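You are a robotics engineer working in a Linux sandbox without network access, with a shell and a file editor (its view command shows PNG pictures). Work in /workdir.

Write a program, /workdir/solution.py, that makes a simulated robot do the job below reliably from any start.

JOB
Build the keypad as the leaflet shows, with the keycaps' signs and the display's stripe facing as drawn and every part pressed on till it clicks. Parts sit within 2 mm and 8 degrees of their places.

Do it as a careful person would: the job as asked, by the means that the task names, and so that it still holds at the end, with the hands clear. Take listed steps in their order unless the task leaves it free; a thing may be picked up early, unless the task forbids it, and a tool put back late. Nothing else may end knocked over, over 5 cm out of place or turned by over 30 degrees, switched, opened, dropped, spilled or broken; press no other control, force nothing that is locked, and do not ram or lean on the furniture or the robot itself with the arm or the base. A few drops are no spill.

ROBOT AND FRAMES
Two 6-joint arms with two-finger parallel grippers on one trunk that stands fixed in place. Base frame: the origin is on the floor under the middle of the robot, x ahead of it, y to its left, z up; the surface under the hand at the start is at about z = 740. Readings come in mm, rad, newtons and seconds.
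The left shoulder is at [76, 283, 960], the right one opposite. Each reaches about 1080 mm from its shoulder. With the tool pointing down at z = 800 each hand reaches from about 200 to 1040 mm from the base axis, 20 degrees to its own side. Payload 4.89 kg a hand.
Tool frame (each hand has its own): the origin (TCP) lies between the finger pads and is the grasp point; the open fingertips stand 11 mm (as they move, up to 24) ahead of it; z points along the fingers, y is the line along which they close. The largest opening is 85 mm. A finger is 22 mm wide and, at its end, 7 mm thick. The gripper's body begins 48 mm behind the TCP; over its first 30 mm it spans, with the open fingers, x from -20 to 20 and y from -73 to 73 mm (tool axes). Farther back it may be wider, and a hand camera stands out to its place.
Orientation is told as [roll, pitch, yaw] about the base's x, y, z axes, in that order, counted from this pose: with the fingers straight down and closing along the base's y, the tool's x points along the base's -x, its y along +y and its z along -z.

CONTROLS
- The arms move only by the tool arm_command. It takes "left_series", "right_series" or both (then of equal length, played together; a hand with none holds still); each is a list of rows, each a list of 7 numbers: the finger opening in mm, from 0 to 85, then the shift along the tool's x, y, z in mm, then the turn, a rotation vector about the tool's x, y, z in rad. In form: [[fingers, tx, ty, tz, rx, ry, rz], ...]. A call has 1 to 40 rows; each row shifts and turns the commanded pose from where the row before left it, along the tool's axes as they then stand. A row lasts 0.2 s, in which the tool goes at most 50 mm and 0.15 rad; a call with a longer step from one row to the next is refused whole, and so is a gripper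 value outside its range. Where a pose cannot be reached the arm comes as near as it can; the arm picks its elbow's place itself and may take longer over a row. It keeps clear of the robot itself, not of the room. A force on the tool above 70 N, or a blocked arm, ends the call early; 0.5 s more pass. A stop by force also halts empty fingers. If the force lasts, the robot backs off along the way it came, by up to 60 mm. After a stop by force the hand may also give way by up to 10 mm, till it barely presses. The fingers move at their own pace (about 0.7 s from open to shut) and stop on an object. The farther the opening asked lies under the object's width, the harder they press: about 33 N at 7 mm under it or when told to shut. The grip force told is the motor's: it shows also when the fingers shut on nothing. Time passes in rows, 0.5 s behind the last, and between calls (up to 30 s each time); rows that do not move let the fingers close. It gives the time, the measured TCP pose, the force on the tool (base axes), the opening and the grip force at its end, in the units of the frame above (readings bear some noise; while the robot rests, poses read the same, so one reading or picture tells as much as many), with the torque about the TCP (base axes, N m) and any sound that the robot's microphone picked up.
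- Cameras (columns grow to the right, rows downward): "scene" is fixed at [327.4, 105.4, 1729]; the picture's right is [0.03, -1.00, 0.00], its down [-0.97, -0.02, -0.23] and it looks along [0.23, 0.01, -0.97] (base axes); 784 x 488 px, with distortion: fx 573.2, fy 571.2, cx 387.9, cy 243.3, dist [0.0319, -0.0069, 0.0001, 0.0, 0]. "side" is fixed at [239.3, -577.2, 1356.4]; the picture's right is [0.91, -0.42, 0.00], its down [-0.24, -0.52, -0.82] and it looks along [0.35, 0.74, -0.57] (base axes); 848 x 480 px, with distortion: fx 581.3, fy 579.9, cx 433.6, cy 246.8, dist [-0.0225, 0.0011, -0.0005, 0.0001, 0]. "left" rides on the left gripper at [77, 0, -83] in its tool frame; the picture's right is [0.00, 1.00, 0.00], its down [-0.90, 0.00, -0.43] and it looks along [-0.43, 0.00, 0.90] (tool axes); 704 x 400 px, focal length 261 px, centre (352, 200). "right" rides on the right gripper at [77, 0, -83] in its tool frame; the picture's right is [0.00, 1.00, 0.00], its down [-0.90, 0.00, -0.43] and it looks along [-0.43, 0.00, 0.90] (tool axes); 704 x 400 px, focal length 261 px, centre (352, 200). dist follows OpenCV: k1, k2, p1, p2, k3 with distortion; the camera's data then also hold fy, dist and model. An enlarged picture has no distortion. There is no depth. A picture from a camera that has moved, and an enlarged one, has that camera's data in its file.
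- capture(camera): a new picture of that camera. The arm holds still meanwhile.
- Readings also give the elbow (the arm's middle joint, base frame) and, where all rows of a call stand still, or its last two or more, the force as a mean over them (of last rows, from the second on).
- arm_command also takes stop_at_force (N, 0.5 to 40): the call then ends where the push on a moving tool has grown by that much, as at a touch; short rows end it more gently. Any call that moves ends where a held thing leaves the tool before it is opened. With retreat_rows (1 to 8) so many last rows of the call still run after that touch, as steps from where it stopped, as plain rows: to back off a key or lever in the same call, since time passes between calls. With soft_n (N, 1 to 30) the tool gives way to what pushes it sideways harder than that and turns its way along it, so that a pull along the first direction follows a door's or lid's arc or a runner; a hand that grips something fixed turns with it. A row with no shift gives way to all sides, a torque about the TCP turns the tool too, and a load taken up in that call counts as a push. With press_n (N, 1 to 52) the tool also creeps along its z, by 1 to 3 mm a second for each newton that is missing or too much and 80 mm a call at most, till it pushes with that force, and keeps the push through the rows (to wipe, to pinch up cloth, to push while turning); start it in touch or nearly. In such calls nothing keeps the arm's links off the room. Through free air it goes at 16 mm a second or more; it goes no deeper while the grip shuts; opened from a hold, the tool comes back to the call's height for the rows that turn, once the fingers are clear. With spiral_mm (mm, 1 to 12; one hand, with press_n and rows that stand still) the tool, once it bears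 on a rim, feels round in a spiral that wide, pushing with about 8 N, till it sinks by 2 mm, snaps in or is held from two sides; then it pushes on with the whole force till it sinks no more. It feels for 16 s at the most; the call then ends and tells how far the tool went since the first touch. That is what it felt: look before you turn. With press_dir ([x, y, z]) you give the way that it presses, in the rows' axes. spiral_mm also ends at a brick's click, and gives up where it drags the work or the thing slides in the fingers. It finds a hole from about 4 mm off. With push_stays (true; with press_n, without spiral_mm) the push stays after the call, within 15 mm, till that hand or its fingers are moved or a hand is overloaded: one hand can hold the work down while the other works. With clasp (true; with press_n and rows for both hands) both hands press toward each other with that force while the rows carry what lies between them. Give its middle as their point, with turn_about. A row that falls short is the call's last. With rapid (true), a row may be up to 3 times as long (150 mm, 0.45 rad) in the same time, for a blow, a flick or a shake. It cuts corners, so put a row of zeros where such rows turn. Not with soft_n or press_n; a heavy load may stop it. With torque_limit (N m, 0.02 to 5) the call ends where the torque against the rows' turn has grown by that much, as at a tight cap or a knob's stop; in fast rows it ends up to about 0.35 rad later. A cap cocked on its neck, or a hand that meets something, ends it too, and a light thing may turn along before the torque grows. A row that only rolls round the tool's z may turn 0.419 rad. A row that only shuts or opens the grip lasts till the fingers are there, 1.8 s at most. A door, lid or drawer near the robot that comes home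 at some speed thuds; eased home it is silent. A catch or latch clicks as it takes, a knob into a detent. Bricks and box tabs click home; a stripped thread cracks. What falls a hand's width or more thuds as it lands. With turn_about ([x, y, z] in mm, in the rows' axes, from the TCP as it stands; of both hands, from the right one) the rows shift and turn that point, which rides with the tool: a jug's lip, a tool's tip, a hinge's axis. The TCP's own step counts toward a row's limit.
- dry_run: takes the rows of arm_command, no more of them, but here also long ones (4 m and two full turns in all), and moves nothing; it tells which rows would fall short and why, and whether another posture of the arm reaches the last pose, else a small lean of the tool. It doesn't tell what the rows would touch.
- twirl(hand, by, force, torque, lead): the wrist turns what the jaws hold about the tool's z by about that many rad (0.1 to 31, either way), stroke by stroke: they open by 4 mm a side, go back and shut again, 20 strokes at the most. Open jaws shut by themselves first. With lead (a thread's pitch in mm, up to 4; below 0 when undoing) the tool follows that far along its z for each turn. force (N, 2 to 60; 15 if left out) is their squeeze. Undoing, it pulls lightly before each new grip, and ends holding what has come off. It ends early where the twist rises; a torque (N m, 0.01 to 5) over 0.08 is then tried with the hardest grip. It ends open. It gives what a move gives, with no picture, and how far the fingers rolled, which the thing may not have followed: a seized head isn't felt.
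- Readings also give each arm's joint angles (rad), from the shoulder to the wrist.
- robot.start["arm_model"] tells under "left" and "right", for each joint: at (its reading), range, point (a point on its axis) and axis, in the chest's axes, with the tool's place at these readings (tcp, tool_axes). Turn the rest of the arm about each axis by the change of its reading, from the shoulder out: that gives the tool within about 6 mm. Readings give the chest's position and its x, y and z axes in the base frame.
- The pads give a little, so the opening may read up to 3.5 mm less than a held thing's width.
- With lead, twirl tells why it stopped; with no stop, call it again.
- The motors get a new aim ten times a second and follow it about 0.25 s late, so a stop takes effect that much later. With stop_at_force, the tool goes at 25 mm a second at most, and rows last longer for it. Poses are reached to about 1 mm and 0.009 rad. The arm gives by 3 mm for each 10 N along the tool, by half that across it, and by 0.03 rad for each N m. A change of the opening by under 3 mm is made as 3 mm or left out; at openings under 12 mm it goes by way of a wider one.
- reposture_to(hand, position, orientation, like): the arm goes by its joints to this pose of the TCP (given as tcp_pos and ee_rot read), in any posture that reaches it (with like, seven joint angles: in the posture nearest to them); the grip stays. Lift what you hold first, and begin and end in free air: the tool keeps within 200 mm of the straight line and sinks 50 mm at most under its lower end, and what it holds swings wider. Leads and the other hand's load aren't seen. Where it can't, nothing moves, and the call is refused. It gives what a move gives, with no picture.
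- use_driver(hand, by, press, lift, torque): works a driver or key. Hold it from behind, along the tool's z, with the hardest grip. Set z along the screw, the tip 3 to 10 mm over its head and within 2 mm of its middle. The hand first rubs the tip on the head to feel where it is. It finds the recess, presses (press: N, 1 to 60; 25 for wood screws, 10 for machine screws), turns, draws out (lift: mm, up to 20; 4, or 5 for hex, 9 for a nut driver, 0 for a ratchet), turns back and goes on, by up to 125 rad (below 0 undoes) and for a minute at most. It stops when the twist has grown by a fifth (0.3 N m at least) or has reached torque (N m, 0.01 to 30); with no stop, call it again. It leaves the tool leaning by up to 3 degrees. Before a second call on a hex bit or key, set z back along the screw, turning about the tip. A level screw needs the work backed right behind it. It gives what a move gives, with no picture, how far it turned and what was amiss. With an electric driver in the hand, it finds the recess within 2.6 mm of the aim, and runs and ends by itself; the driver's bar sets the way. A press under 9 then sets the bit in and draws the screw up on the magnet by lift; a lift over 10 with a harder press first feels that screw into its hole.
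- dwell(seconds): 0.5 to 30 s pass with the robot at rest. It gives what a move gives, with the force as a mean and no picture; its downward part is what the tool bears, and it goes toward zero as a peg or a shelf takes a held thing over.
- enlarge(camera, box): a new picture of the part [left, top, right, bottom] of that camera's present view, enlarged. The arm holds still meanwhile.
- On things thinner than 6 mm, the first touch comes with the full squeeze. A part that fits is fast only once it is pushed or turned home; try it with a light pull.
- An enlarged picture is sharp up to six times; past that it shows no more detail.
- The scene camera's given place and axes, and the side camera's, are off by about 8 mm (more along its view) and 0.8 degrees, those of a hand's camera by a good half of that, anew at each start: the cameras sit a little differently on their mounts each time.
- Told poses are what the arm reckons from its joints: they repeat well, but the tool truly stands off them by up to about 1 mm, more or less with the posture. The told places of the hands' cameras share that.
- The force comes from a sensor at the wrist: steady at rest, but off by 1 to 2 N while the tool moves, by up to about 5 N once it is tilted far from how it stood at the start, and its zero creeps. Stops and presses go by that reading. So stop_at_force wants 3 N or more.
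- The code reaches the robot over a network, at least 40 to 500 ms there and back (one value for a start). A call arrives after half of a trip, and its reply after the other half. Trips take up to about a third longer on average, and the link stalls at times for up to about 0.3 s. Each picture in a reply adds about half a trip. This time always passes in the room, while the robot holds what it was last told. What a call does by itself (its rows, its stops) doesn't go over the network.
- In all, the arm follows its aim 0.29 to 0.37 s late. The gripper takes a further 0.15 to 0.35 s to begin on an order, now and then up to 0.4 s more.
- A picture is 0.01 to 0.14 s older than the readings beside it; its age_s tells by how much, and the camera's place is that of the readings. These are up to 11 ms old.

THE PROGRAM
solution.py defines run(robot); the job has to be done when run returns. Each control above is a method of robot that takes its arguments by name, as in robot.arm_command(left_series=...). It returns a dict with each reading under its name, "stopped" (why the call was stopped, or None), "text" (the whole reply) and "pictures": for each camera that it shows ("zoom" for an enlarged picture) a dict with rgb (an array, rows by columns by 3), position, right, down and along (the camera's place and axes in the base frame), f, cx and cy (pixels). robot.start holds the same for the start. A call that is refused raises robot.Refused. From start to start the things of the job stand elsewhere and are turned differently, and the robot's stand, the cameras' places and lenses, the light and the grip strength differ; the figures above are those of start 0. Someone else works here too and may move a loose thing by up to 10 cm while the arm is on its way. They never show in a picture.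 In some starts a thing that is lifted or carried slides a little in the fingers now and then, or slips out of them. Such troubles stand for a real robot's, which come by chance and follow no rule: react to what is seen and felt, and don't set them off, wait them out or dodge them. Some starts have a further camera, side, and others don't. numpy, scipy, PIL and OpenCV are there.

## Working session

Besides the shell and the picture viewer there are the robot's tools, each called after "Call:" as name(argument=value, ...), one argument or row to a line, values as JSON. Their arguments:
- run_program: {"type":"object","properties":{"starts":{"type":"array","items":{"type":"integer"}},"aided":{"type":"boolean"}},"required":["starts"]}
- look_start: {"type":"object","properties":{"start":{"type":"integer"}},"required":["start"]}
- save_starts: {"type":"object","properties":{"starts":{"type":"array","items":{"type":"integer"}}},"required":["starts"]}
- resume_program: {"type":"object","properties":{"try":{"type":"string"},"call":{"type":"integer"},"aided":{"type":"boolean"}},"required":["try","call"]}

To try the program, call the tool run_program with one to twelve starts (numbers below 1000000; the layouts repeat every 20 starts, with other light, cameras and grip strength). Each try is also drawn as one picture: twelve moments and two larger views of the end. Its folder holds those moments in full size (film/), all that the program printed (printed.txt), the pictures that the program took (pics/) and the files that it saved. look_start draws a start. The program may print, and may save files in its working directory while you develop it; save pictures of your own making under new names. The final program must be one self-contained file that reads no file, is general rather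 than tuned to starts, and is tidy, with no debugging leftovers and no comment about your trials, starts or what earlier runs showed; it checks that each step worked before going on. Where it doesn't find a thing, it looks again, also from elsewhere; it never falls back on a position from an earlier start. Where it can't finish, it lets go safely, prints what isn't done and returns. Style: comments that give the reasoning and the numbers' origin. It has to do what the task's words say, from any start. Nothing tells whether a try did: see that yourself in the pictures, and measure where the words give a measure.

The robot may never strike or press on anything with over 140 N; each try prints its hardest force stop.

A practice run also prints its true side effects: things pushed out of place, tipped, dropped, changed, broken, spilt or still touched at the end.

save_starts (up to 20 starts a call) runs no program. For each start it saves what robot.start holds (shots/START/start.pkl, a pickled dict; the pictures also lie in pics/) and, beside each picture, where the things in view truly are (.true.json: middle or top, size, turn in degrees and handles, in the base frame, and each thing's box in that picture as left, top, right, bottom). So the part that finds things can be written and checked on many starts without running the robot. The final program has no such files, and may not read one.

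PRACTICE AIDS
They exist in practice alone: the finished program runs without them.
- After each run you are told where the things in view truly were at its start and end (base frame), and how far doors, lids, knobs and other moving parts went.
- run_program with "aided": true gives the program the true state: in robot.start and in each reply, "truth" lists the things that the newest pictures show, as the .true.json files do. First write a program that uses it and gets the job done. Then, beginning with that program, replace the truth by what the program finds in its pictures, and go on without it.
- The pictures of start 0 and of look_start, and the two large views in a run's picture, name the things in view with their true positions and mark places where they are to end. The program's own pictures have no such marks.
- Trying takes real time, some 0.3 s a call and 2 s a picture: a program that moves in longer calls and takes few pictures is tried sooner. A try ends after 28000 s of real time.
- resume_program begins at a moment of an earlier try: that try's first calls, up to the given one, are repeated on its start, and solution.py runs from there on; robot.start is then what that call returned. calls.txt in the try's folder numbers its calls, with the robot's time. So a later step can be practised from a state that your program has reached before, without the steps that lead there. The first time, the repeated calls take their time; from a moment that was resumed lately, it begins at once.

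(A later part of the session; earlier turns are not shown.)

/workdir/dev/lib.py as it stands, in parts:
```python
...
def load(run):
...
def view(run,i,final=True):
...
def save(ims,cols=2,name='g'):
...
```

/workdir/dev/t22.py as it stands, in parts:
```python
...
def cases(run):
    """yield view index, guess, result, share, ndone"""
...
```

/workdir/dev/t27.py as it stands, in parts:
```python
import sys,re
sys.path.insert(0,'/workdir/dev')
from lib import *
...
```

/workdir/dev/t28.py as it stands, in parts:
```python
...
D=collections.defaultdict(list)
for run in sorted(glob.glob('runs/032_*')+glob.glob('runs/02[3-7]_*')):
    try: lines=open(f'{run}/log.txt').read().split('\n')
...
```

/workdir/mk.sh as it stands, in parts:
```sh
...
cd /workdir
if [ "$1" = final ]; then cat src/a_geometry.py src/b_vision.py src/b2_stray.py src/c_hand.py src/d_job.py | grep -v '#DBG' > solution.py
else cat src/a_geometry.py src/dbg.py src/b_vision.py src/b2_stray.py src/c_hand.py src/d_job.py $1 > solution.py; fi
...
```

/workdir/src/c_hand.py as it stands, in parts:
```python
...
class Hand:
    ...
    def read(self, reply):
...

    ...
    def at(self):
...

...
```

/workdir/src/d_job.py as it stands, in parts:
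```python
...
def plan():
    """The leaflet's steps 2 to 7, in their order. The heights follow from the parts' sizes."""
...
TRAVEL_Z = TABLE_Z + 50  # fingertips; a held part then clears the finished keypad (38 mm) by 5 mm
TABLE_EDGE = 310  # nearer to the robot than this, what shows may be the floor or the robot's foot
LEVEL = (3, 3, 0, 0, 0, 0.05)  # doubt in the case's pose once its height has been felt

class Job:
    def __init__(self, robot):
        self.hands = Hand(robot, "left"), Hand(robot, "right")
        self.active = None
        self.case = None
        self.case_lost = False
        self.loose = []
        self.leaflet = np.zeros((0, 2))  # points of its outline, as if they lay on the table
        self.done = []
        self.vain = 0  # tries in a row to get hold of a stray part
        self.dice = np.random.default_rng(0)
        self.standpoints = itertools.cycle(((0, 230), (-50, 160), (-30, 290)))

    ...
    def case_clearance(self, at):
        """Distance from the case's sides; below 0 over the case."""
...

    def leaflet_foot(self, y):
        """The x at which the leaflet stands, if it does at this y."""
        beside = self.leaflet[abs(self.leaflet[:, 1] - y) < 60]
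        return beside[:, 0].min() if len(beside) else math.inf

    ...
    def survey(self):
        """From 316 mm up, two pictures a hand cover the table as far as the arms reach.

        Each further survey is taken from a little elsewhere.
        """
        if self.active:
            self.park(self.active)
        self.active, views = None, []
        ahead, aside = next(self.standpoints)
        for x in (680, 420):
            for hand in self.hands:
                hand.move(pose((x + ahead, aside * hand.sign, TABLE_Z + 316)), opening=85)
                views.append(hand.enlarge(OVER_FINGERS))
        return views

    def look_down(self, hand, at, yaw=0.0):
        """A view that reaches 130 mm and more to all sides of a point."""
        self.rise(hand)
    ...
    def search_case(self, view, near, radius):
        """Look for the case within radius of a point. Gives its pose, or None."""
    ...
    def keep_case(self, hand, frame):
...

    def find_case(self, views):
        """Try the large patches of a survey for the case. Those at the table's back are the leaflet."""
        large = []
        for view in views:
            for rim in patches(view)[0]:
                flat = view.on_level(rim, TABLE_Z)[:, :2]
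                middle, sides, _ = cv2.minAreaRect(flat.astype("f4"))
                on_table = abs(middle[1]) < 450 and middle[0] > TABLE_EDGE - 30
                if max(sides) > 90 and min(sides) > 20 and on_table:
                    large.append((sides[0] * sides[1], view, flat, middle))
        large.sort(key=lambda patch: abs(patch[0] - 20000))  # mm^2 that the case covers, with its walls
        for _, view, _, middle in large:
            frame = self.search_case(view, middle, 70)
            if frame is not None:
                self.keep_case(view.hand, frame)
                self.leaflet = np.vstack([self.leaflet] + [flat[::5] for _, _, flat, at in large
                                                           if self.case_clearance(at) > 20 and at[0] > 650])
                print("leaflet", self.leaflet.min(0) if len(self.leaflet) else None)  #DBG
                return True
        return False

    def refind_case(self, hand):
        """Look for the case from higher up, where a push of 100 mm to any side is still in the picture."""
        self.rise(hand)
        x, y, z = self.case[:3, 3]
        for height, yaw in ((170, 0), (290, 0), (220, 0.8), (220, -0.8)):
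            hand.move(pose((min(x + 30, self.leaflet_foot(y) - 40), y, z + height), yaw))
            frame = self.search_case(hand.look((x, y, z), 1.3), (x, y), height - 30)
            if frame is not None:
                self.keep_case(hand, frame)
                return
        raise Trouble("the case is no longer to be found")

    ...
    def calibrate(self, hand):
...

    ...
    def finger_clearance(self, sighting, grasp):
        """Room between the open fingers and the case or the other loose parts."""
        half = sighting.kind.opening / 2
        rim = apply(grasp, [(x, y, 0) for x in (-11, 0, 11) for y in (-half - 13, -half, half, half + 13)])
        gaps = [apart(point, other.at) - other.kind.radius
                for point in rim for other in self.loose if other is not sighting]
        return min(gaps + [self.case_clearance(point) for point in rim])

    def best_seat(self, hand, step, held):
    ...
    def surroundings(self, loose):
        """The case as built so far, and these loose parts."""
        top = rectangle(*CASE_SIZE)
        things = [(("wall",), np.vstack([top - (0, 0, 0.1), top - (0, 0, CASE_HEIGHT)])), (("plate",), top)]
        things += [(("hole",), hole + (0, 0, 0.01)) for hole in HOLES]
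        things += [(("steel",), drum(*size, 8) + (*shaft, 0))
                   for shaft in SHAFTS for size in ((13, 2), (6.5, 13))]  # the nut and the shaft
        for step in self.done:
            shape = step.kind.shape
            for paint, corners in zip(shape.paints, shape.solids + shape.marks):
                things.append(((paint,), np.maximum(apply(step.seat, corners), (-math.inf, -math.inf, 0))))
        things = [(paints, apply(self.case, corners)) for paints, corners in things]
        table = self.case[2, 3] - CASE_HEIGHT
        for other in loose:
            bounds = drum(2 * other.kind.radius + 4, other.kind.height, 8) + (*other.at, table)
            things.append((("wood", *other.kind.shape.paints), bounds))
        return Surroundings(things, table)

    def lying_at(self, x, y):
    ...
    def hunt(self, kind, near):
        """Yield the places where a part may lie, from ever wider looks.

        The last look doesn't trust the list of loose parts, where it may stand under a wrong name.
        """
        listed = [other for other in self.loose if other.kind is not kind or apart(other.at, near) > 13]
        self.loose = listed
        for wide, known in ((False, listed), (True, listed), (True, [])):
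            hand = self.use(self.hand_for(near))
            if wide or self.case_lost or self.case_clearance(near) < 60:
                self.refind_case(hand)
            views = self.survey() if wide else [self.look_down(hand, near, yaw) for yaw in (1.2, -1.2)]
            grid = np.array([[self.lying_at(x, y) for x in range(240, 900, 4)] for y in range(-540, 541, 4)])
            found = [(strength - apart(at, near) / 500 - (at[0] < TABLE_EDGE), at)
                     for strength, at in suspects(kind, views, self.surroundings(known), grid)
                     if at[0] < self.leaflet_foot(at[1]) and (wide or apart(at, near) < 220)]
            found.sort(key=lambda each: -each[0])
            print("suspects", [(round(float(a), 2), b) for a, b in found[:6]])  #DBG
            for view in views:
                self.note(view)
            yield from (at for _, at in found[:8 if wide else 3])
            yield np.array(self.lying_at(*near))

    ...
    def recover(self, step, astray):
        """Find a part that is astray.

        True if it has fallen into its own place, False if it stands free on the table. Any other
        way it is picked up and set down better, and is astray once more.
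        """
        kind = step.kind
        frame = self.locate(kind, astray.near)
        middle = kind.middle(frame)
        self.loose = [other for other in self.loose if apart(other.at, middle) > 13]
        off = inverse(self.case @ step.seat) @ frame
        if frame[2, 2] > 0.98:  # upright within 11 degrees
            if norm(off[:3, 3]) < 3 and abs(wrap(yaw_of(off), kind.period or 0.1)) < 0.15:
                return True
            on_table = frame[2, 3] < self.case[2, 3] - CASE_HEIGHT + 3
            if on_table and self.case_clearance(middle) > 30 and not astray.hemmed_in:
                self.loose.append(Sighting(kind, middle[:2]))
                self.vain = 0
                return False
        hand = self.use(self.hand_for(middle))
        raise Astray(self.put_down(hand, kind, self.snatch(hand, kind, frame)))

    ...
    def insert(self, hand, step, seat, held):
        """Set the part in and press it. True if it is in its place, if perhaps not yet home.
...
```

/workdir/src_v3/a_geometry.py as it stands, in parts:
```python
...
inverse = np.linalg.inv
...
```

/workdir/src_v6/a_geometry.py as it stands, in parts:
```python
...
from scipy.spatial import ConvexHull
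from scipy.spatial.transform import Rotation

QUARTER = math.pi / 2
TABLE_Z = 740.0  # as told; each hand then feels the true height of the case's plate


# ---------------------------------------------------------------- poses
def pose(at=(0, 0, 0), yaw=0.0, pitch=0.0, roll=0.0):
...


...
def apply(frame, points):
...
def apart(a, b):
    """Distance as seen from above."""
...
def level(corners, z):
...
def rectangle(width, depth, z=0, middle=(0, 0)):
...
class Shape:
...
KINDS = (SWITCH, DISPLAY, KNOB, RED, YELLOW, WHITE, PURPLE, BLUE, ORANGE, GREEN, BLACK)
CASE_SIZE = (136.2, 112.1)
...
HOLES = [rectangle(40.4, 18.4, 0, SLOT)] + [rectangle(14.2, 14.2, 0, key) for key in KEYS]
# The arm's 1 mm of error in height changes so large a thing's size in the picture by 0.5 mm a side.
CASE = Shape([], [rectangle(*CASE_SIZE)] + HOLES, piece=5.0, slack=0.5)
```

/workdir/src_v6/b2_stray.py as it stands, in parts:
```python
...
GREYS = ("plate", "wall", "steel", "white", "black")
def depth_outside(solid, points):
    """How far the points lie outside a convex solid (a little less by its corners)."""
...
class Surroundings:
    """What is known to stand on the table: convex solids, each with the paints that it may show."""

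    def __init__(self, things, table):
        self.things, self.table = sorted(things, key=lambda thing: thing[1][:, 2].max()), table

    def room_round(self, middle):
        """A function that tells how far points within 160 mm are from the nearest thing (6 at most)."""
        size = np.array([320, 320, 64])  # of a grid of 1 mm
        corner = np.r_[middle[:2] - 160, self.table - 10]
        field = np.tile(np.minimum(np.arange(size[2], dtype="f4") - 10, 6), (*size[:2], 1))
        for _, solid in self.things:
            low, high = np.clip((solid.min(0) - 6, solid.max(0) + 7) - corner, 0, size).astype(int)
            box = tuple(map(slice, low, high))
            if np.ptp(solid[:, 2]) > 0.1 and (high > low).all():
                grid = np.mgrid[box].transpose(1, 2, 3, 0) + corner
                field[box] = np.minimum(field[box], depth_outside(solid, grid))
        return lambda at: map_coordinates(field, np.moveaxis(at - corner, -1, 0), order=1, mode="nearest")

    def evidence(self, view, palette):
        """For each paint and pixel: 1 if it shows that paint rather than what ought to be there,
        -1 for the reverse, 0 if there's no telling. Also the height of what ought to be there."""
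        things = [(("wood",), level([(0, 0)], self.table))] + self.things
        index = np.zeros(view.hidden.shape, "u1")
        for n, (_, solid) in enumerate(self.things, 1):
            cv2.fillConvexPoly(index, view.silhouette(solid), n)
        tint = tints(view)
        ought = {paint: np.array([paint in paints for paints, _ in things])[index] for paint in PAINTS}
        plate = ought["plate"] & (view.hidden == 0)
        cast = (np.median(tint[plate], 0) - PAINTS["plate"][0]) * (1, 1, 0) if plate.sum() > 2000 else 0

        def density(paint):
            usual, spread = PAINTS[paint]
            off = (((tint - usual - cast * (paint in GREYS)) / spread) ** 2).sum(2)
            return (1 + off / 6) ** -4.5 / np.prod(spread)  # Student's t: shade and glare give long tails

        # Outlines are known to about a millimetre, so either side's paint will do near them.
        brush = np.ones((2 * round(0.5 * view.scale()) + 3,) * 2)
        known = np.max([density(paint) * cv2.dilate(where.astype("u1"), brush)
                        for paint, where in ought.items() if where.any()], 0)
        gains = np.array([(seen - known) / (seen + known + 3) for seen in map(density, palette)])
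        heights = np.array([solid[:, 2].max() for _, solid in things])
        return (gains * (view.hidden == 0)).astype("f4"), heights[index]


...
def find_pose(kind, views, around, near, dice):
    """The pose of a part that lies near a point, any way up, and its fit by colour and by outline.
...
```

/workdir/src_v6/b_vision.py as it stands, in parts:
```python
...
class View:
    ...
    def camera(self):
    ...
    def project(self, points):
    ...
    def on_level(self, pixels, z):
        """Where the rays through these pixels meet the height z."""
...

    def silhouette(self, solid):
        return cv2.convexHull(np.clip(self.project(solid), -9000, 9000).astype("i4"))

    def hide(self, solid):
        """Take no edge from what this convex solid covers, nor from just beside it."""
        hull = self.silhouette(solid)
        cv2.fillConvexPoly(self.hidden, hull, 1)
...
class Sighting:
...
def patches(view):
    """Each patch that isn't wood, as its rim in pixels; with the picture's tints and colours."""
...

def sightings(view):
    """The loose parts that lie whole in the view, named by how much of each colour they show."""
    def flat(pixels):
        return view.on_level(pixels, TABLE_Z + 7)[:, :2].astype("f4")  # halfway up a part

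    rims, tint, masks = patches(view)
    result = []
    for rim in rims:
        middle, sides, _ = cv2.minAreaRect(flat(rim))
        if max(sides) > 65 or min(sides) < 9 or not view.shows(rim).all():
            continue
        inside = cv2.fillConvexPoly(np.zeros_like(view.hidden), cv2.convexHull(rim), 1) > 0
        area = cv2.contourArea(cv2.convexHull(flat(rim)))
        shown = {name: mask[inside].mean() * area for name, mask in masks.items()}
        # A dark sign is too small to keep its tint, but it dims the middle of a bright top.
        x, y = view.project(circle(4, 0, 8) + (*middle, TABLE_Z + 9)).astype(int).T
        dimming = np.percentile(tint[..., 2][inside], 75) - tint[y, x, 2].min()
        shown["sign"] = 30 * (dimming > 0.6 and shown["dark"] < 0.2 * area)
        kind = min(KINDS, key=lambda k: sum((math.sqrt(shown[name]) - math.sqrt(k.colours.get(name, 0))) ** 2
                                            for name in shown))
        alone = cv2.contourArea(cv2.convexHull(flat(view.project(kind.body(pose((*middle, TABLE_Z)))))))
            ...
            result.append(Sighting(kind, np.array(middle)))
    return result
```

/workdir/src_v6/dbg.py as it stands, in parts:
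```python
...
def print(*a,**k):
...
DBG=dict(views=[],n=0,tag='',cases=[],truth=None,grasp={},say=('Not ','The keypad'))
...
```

```bash
cd /workdir && cat > dev/t29.py <<'E'
import sys
sys.path.insert(0,'/workdir/dev')
from lib import *
from scipy.stats import siegelslopes
import glob
ims=[]
for run in [r.split('/')[-1] for r in sorted(glob.glob('runs/032_*')+glob.glob('runs/033_*141')+glob.glob('runs/024_*')+glob.glob('runs/023_*'))]:
    out=[]
    for final in (False,True):
        pts=[]
        for i in range(2):
            v=view(run,i,final)
            for rim in patches(v)[0]:
                flat=v.on_level(rim,TABLE_Z)[:,:2]
                m,s,_=cv2.minAreaRect(flat.astype('f4'))
                if max(s)>90 and min(s)>20 and m[0]>740 and abs(m[1])<450: pts.append(flat)
        if not pts: out.append('none'); continue
        P=np.vstack(pts); x,y=P.T
        ys=np.unique(y//10)*10+5
        slope,off=siegelslopes([x[abs(y-e)<=5].min() for e in ys],ys)
        al=y[abs(x-off-slope*y)<5]; mid=(al.min()+al.max())/2
        out.append(f'x {off+slope*mid:.1f} y {mid:.0f} w {np.ptp(al):.0f} ang {-math.degrees(math.atan(slope)):.1f}')
    print(run[4:],*out,sep=' | ')
    if run in('032_start110','032_start116','033_start141','032_start117'):
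        F=pose((off+slope*mid,mid,TABLE_Z),-math.atan(slope))
        S=apply(F,[(a,b,c) for a,c in((0,0),(106,277),(130,0)) for b in(-210,210)])
        for i in range(2):
            v=view(run,i); im=v.rgb[...,::-1].copy(); cv2.polylines(im,[v.silhouette(S)],True,(0,255,0),1); ims.append(im[150:])
save(ims,2)
E
python3 dev/t29.py
```

```text
start3 | x 822.8 y -9 w 336 ang 3.0 | x 824.5 y -49 w 419 ang 2.8
start4 | x 714.7 y 14 w 421 ang -2.2 | x 713.1 y 15 w 417 ang -2.2
start5 | x 812.1 y 14 w 357 ang -5.3 | x 815.9 y -19 w 409 ang -4.8
start7 | x 753.2 y 8 w 425 ang -5.4 | x 755.7 y 7 w 417 ang -5.4
start10 | x 730.4 y -74 w 426 ang 0.8 | x 732.8 y -84 w 425 ang 1.3
start27 | x 757.5 y 4 w 423 ang -5.8 | x 754.1 y 5 w 416 ang -5.5
start8 | x 834.4 y -24 w 376 ang 7.6 | x 839.9 y -1 w 416 ang 7.5
start9 | x 818.4 y 5 w 426 ang -3.1 | x 818.6 y 5 w 413 ang -2.8
start110 | x 734.5 y -86 w 434 ang 1.0 | x 733.5 y -81 w 432 ang 1.1
start111 | x 750.5 y -95 w 428 ang -1.7 | x 758.9 y -99 w 430 ang -2.0
start112 | x 816.9 y 53 w 430 ang -0.2 | x 821.6 y 55 w 428 ang -0.1
start113 | x 744.5 y 44 w 389 ang 6.7 | x 750.6 y 32 w 419 ang 7.0
start114 | x 790.6 y 138 w 429 ang -5.5 | x 795.3 y 140 w 426 ang -5.4
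start115 | x 810.2 y 54 w 428 ang -4.2 | x 816.2 y 45 w 427 ang -4.3
start116 | x 734.9 y -92 w 431 ang 2.3 | x 733.0 y -94 w 431 ang 2.4
start117 | x 755.7 y 61 w 418 ang -0.8 | x 750.8 y 59 w 423 ang -0.4
start118 | x 785.2 y -12 w 389 ang -5.2 | x 785.5 y 4 w 409 ang -5.2
start119 | x 838.3 y -44 w 421 ang 6.5 | x 840.9 y -51 w 419 ang 6.2
start127 | x 752.7 y 5 w 425 ang -5.2 | x 752.3 y 11 w 404 ang -6.2
start128 | x 841.0 y 9 w 396 ang 7.4 | x 838.8 y -1 w 412 ang 8.0
start141 | x 758.9 y 210 w 432 ang -0.6 | x 762.3 y 214 w 431 ang -1.0
```

View /workdir/view/g.png

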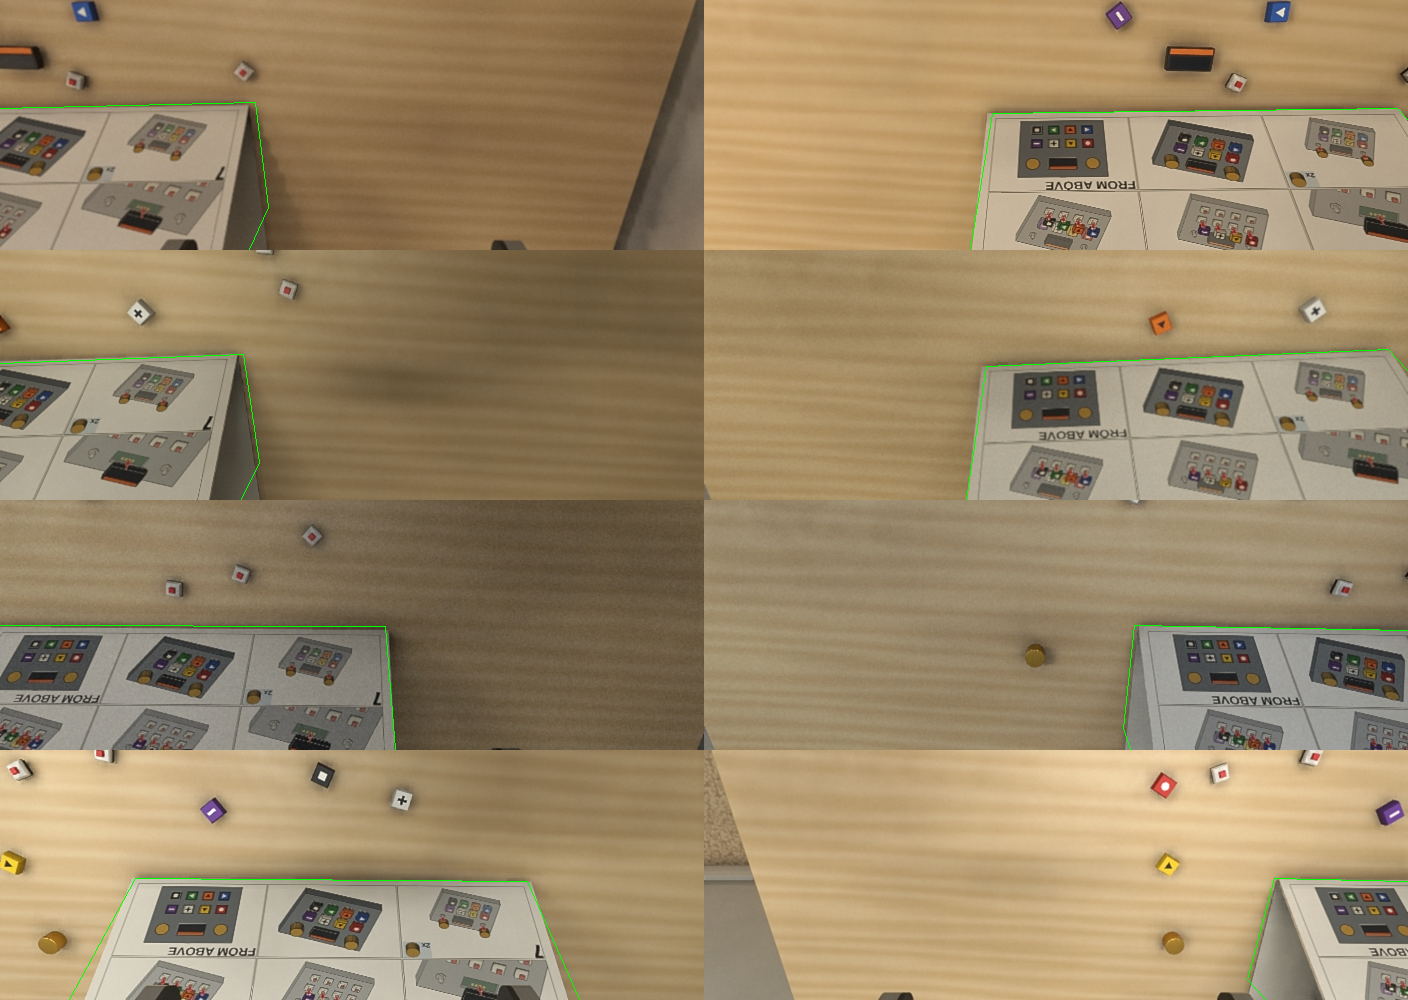

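```bash
cd /workdir && python3 - <<'E'
def edit(p,pairs):
    s=open(p).read()
    for a,b in pairs:
        assert s.count(a)==1,(p,a)
        s=s.replace(a,b)
    open(p,'w').write(s)
edit('src/a_geometry.py',[('''from scipy.spatial.transform import Rotation
''','''from scipy.spatial.transform import Rotation
from scipy.stats import siegelslopes
'''),('''CASE = Shape([], [rectangle(*CASE_SIZE)] + HOLES, piece=5.0, slack=0.5)
''','''CASE = Shape([], [rectangle(*CASE_SIZE)] + HOLES, piece=5.0, slack=0.5)

# The leaflet is an A3 sheet that leans back by 21 degrees on a stand. These are points all over
# it, with 5 mm to spare at each end, from the middle of its foot.
LEAFLET = np.array([(x, y, z) for x, z in (*np.linspace((0, 0), (106, 277), 16), (200, 0))
                    for y in np.linspace(-215, 215, 23)])
''')])
edit('src/b_vision.py',[('''    def silhouette(self, solid):
        return cv2.convexHull(np.clip(self.project(solid), -9000, 9000).astype("i4"))
''','''    def silhouette(self, solid):
        """The outline (pixels) round those of a convex solid's points that are before the camera."""
        ahead = solid[apply(inverse(self.camera), solid)[:, 2] > 30]
        pixels = self.project(ahead) if len(ahead) else [(-9, -9)]
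        return cv2.convexHull(np.clip(pixels, -9000, 9000).astype("i4"))
'''),('''def sightings(view):
''','''def large_patches(views):
    """The patches on the table that outsize any part, as (view, rim at table height, middle, sides)."""
    for view in views:
        for rim in patches(view)[0]:
            flat = view.on_level(rim, TABLE_Z)[:, :2]
            middle, sides, _ = cv2.minAreaRect(flat.astype("f4"))
            if max(sides) > 90 and min(sides) > 20 and abs(middle[1]) < 450 and middle[0] > TABLE_EDGE - 30:
                yield view, flat, middle, sides


def find_leaflet(views):
    """Points all over the leaflet. Its foot is the near side of the long patches at the table's back."""
    rims = [flat for _, flat, middle, sides in large_patches(views) if max(sides) > 200 and middle[0] > 650]
    if not rims:
        return LEAFLET + (2000, 0, TABLE_Z)  # what a survey doesn't show is out of the hands' way
    x, y = np.vstack(rims).T
    strips = np.unique(y // 10) * 10 + 5
    slope, offset = siegelslopes([x[abs(y - strip) <= 5].min() for strip in strips], strips)
    foot = y[abs(x - offset - slope * y) < 5]
    middle = (foot.min() + foot.max()) / 2
    return apply(pose((offset + slope * middle, middle, TABLE_Z), -math.atan(slope)), LEAFLET)


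def sightings(view):
''')])
edit('src/a_geometry.py',[('''TABLE_Z = 740.0  # as told; each hand then feels the true height of the case's plate
''','''TABLE_Z = 740.0  # as told; each hand then feels the true height of the case's plate
TABLE_EDGE = 310  # nearer to the robot than this, what shows may be the floor or the robot's foot
''')])
edit('src/b2_stray.py',[('''    def __init__(self, things, table):
        self.things, self.table = sorted(things, key=lambda thing: thing[1][:, 2].max()), table
''','''    def __init__(self, things, leaflet, table):
        self.things = sorted(things, key=lambda thing: thing[1][:, 2].max())
        self.leaflet, self.table = leaflet, table
'''),('''        return lambda at: map_coordinates(field, np.moveaxis(at - corner, -1, 0), order=1, mode="nearest")
''','''
        def room(at):
            low = map_coordinates(field, np.moveaxis(at - corner, -1, 0), order=1, mode="nearest")
            return np.minimum(low, depth_outside(self.leaflet, at))  # it is too tall for the grid

        return room
'''),('''        things = [(("wood",), level([(0, 0)], self.table))] + self.things
''','''        things = [(("wood",), level([(0, 0)], self.table)), *self.things, (GREYS, self.leaflet)]
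''')])
s=open('src/d_job.py').read()
a=s.index('    def find_case(self'); b=s.index('    def refind_case(self')
s=s[:a]+'''    def find_case(self, views):
        """Try the large patches of a survey for the case, which with its walls covers 20000 mm^2."""
        large = sorted(large_patches(views), key=lambda patch: abs(math.prod(patch[3]) - 20000))
        for view, _, middle, _ in large:
            frame = self.search_case(view, middle, 70)
            if frame is not None:
                self.keep_case(view.hand, frame)
                return True
        return False

'''+s[b:]
open('src/d_job.py','w').write(s)
edit('src/d_job.py',[('''TABLE_EDGE = 310  # nearer to the robot than this, what shows may be the floor or the robot's foot
''',''),
('''        self.leaflet = np.zeros((0, 2))  # points of its outline, as if they lay on the table
''','''        self.leaflet = find_leaflet([])
'''),
('''    def leaflet_foot(self, y):
''','''    def clearance(self, at):
        """Distance from the case or the leaflet, whichever is nearer."""
        return min(self.case_clearance(at), depth_outside(self.leaflet, at))

    def leaflet_foot(self, y):
'''),
('''        """Room between the open fingers and the case or the other loose parts."""
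''','''        """Room between the open fingers and the case, the leaflet or the other loose parts."""
'''),
('''        return min(gaps + [self.case_clearance(point) for point in rim])
''','''        return min(gaps + [self.clearance(point) for point in rim])
'''),
('''        """The case as built so far, and these loose parts."""
''','''        """The case as built so far, the leaflet and these loose parts."""
'''),
('''        return Surroundings(things, table)
''','''        return Surroundings(things, self.leaflet, table)
'''),
('''                     if at[0] < self.leaflet_foot(at[1]) and (wide or apart(at, near) < 220)]
''','''                     if wide or apart(at, near) < 220]
'''),
('''            if on_table and self.case_clearance(middle) > 30 and not astray.hemmed_in:
''','''            if on_table and self.clearance(middle) > 30 and not astray.hemmed_in:
'''),
('''        for hand in self.hands:
            self.calibrate(hand)
        for view in views:
''','''        for hand in self.hands:
            self.leaflet = find_leaflet(views)
            self.calibrate(hand)
        self.leaflet = find_leaflet(views)  # the same pictures now tell more exactly
        print("leaflet", self.leaflet[[0, 22]])  #DBG
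        for view in views:
''')])
s=open('src/d_job.py').read()
s=s.replace('''        for hand in self.hands:
            self.leaflet = find_leaflet(views)
            self.calibrate(hand)
''','''        self.leaflet = find_leaflet(views)
        for hand in self.hands:
            self.calibrate(hand)
''')
open('src/d_job.py','w').write(s)
E
./mk.sh; grep -l "cases" dev/t*.py; cat > dev/cases.py <<'E'
import sys,re
sys.path.insert(0,'/workdir/dev')
from lib import *
def rebuild(run,c):
    job=Job.__new__(Job); job.case=c['case']; job.done=plan()[:c['done']]
    K={k.name:k for k in KINDS}
    job.loose=[Sighting(K[n],a) for n,a in c['loose']]
    job.leaflet=c['leaflet'] if c['leaflet'].shape[1]==3 else find_leaflet([view(run,i) for i in range(4)])
    views=[view(run,i) for i in c['views']]
    return job,K[c['kind']],views,job.surroundings([o for o in job.loose if apart(o.at,c['near'])>15])
def all_cases(pattern='runs/0*'):
    for r in sorted(glob.glob(pattern)):
        run=r.split('/')[-1]
        try: L,_=load(run); ex=[l for l in open(r+'/log.txt') if l.startswith('EVENT examined')]
        except Exception: continue
        cs=[c for c in L.get('cases',[]) if len(c['views'])==4 and 'leaflet' in c]
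        if len(cs)!=len(ex): continue
        for n,(c,l) in enumerate(zip(cs,ex)):
            share,col=map(float,l.split()[-2:])
            yield run,n,c,share,col,l
if __name__=='__main__':
    import collections
    C=collections.Counter()
    for run,n,c,share,col,l in all_cases(): C[c['kind'],col>0.15 and share>0.4]+=1
    print(sorted(C.items()))
E
python3 dev/cases.py
```

```text
dev/t12.py
dev/t13.py
dev/t15.py
dev/t16.py
dev/t18.py
dev/t21.py
dev/t22.py
dev/t23.py
dev/t24.pyTraceback (most recent call last):
  File "/workdir/dev/cases.py", line 24, in <module>
    for run,n,c,share,col,l in all_cases(): C[c['kind'],col>0.15 and share>0.4]+=1
                               ~~~~~~~~~^^
  File "/workdir/dev/cases.py", line 19, in all_cases
    share,col=map(float,l.split()[-2:])
    ^^^^^^^^^
ValueError: could not convert string to float: '86.9)'
```

```bash
cd /workdir && sed -i "s/def all_cases(pattern='runs\/0\*')/def all_cases(pattern='runs\/0[23]*')/" dev/cases.py && python3 dev/cases.py && cat > dev/conf.py <<'E'
import sys
sys.path.insert(0,'/workdir/dev')
from cases import *
import collections
cv2.setNumThreads(1)
part=int(sys.argv[1])
by=collections.defaultdict(list)
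for e in all_cases():
    if e[4]>0.35 and e[3]>0.6: by[e[2]['kind']].append(e)
rng=np.random.default_rng(1)
order=[s.kind for s in plan()]; rank={k.name:order.index(k) for k in KINDS}
jobs=[]
for name,es in by.items():
    for i in rng.permutation(len(es))[:4]: jobs.append(es[i])
for run,n,c,share,col,l in jobs[part::2]:
    job,kind,views,around=rebuild(run,c)
    out=[]
    for other in KINDS:
        if rank[other.name]>rank[kind.name]: continue   # only what is sought while this part is still loose
        f,cc,ss=find_pose(other,views,around,c['near'],np.random.default_rng(0))
        if other is kind or cc>0.03: out.append(f"{'*'*(other is kind)}{other.name[:6]} {cc:.2f}/{ss:.2f}{'!'*int(other is not kind and (cc>0.15 and ss>0.4 or cc>0.6))}")
    print(run,n,kind.name,':',*out,sep='  ',flush=True)
E
export OMP_NUM_THREADS=1 OPENBLAS_NUM_THREADS=1; (python3 dev/conf.py 0 > /tmp/c0.txt 2>&1 & python3 dev/conf.py 1 > /tmp/c1.txt 2>&1; wait); sort -k3 /tmp/c0.txt /tmp/c1.txt
```

```text
python3.13: can't open file '/workdir/dev/conf.py': [Errno 2] No such file or directory
python3.13: can't open file '/workdir/dev/conf.py': [Errno 2] No such file or directoryTraceback (most recent call last):
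  File "/workdir/dev/cases.py", line 24, in <module>
    for run,n,c,share,col,l in all_cases(): C[c['kind'],col>0.15 and share>0.4]+=1
                               ~~~~~~~~~^^
  File "/workdir/dev/cases.py", line 19, in all_cases
    share,col=map(float,l.split()[-2:])
    ^^^^^^^^^
ValueError: could not convert string to float: '86.9)'
```

```bash
cd /workdir && python3 - <<'E'
p='dev/cases.py'; s=open(p).read()
s=s.replace("            share,col=map(float,l.split()[-2:])\n","            try: share,col=map(float,l.split(')')[-1].split())\n            except ValueError: continue\n").replace("runs/0[23]*","runs/0*")
open(p,'w').write(s)
E
python3 dev/cases.py; cat > dev/conf.py <<'E'
import sys
sys.path.insert(0,'/workdir/dev')
from cases import *
import collections
cv2.setNumThreads(1)
part=int(sys.argv[1])
by=collections.defaultdict(list)
for e in all_cases():
    if e[4]>0.35 and e[3]>0.6: by[e[2]['kind']].append(e)
rng=np.random.default_rng(1)
order=[s.kind for s in plan()]; rank={k.name:order.index(k) for k in KINDS}
jobs=[]
for name,es in by.items():
    for i in rng.permutation(len(es))[:4]: jobs.append(es[i])
for run,n,c,share,col,l in jobs[part::2]:
    job,kind,views,around=rebuild(run,c)
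    out=[]
    for other in KINDS:
        if rank[other.name]>rank[kind.name]: continue   # only what is sought while this part is still loose
        f,cc,ss=find_pose(other,views,around,c['near'],np.random.default_rng(0))
        if other is kind or cc>0.03: out.append(f"{'*'*(other is kind)}{other.name[:6]} {cc:.2f}/{ss:.2f}{'!'*int(other is not kind and (cc>0.15 and ss>0.4 or cc>0.6))}")
    print(run,n,kind.name,':',*out,sep='  ',flush=True)
E
export OMP_NUM_THREADS=1 OPENBLAS_NUM_THREADS=1; (python3 dev/conf.py 0 > /tmp/c0.txt 2>&1 & python3 dev/conf.py 1 > /tmp/c1.txt 2>&1; wait); sort -k3 /tmp/c0.txt /tmp/c1.txt
```

```text
[(('black keycap', True), 14), (('blue keycap', True), 20), (('display', True), 13), (('green keycap', True), 25), (('knob', False), 1), (('knob', True), 55), (('orange keycap', False), 2), (('orange keycap', True), 23), (('purple keycap', True), 13), (('red keycap', True), 10), (('switch', False), 25), (('switch', True), 67), (('white keycap', True), 14), (('yellow keycap', True), 16)]
Still running in the background as job /tmp/bash_jobs.1000/6dcee3d37aa2 (pid 8354).
```

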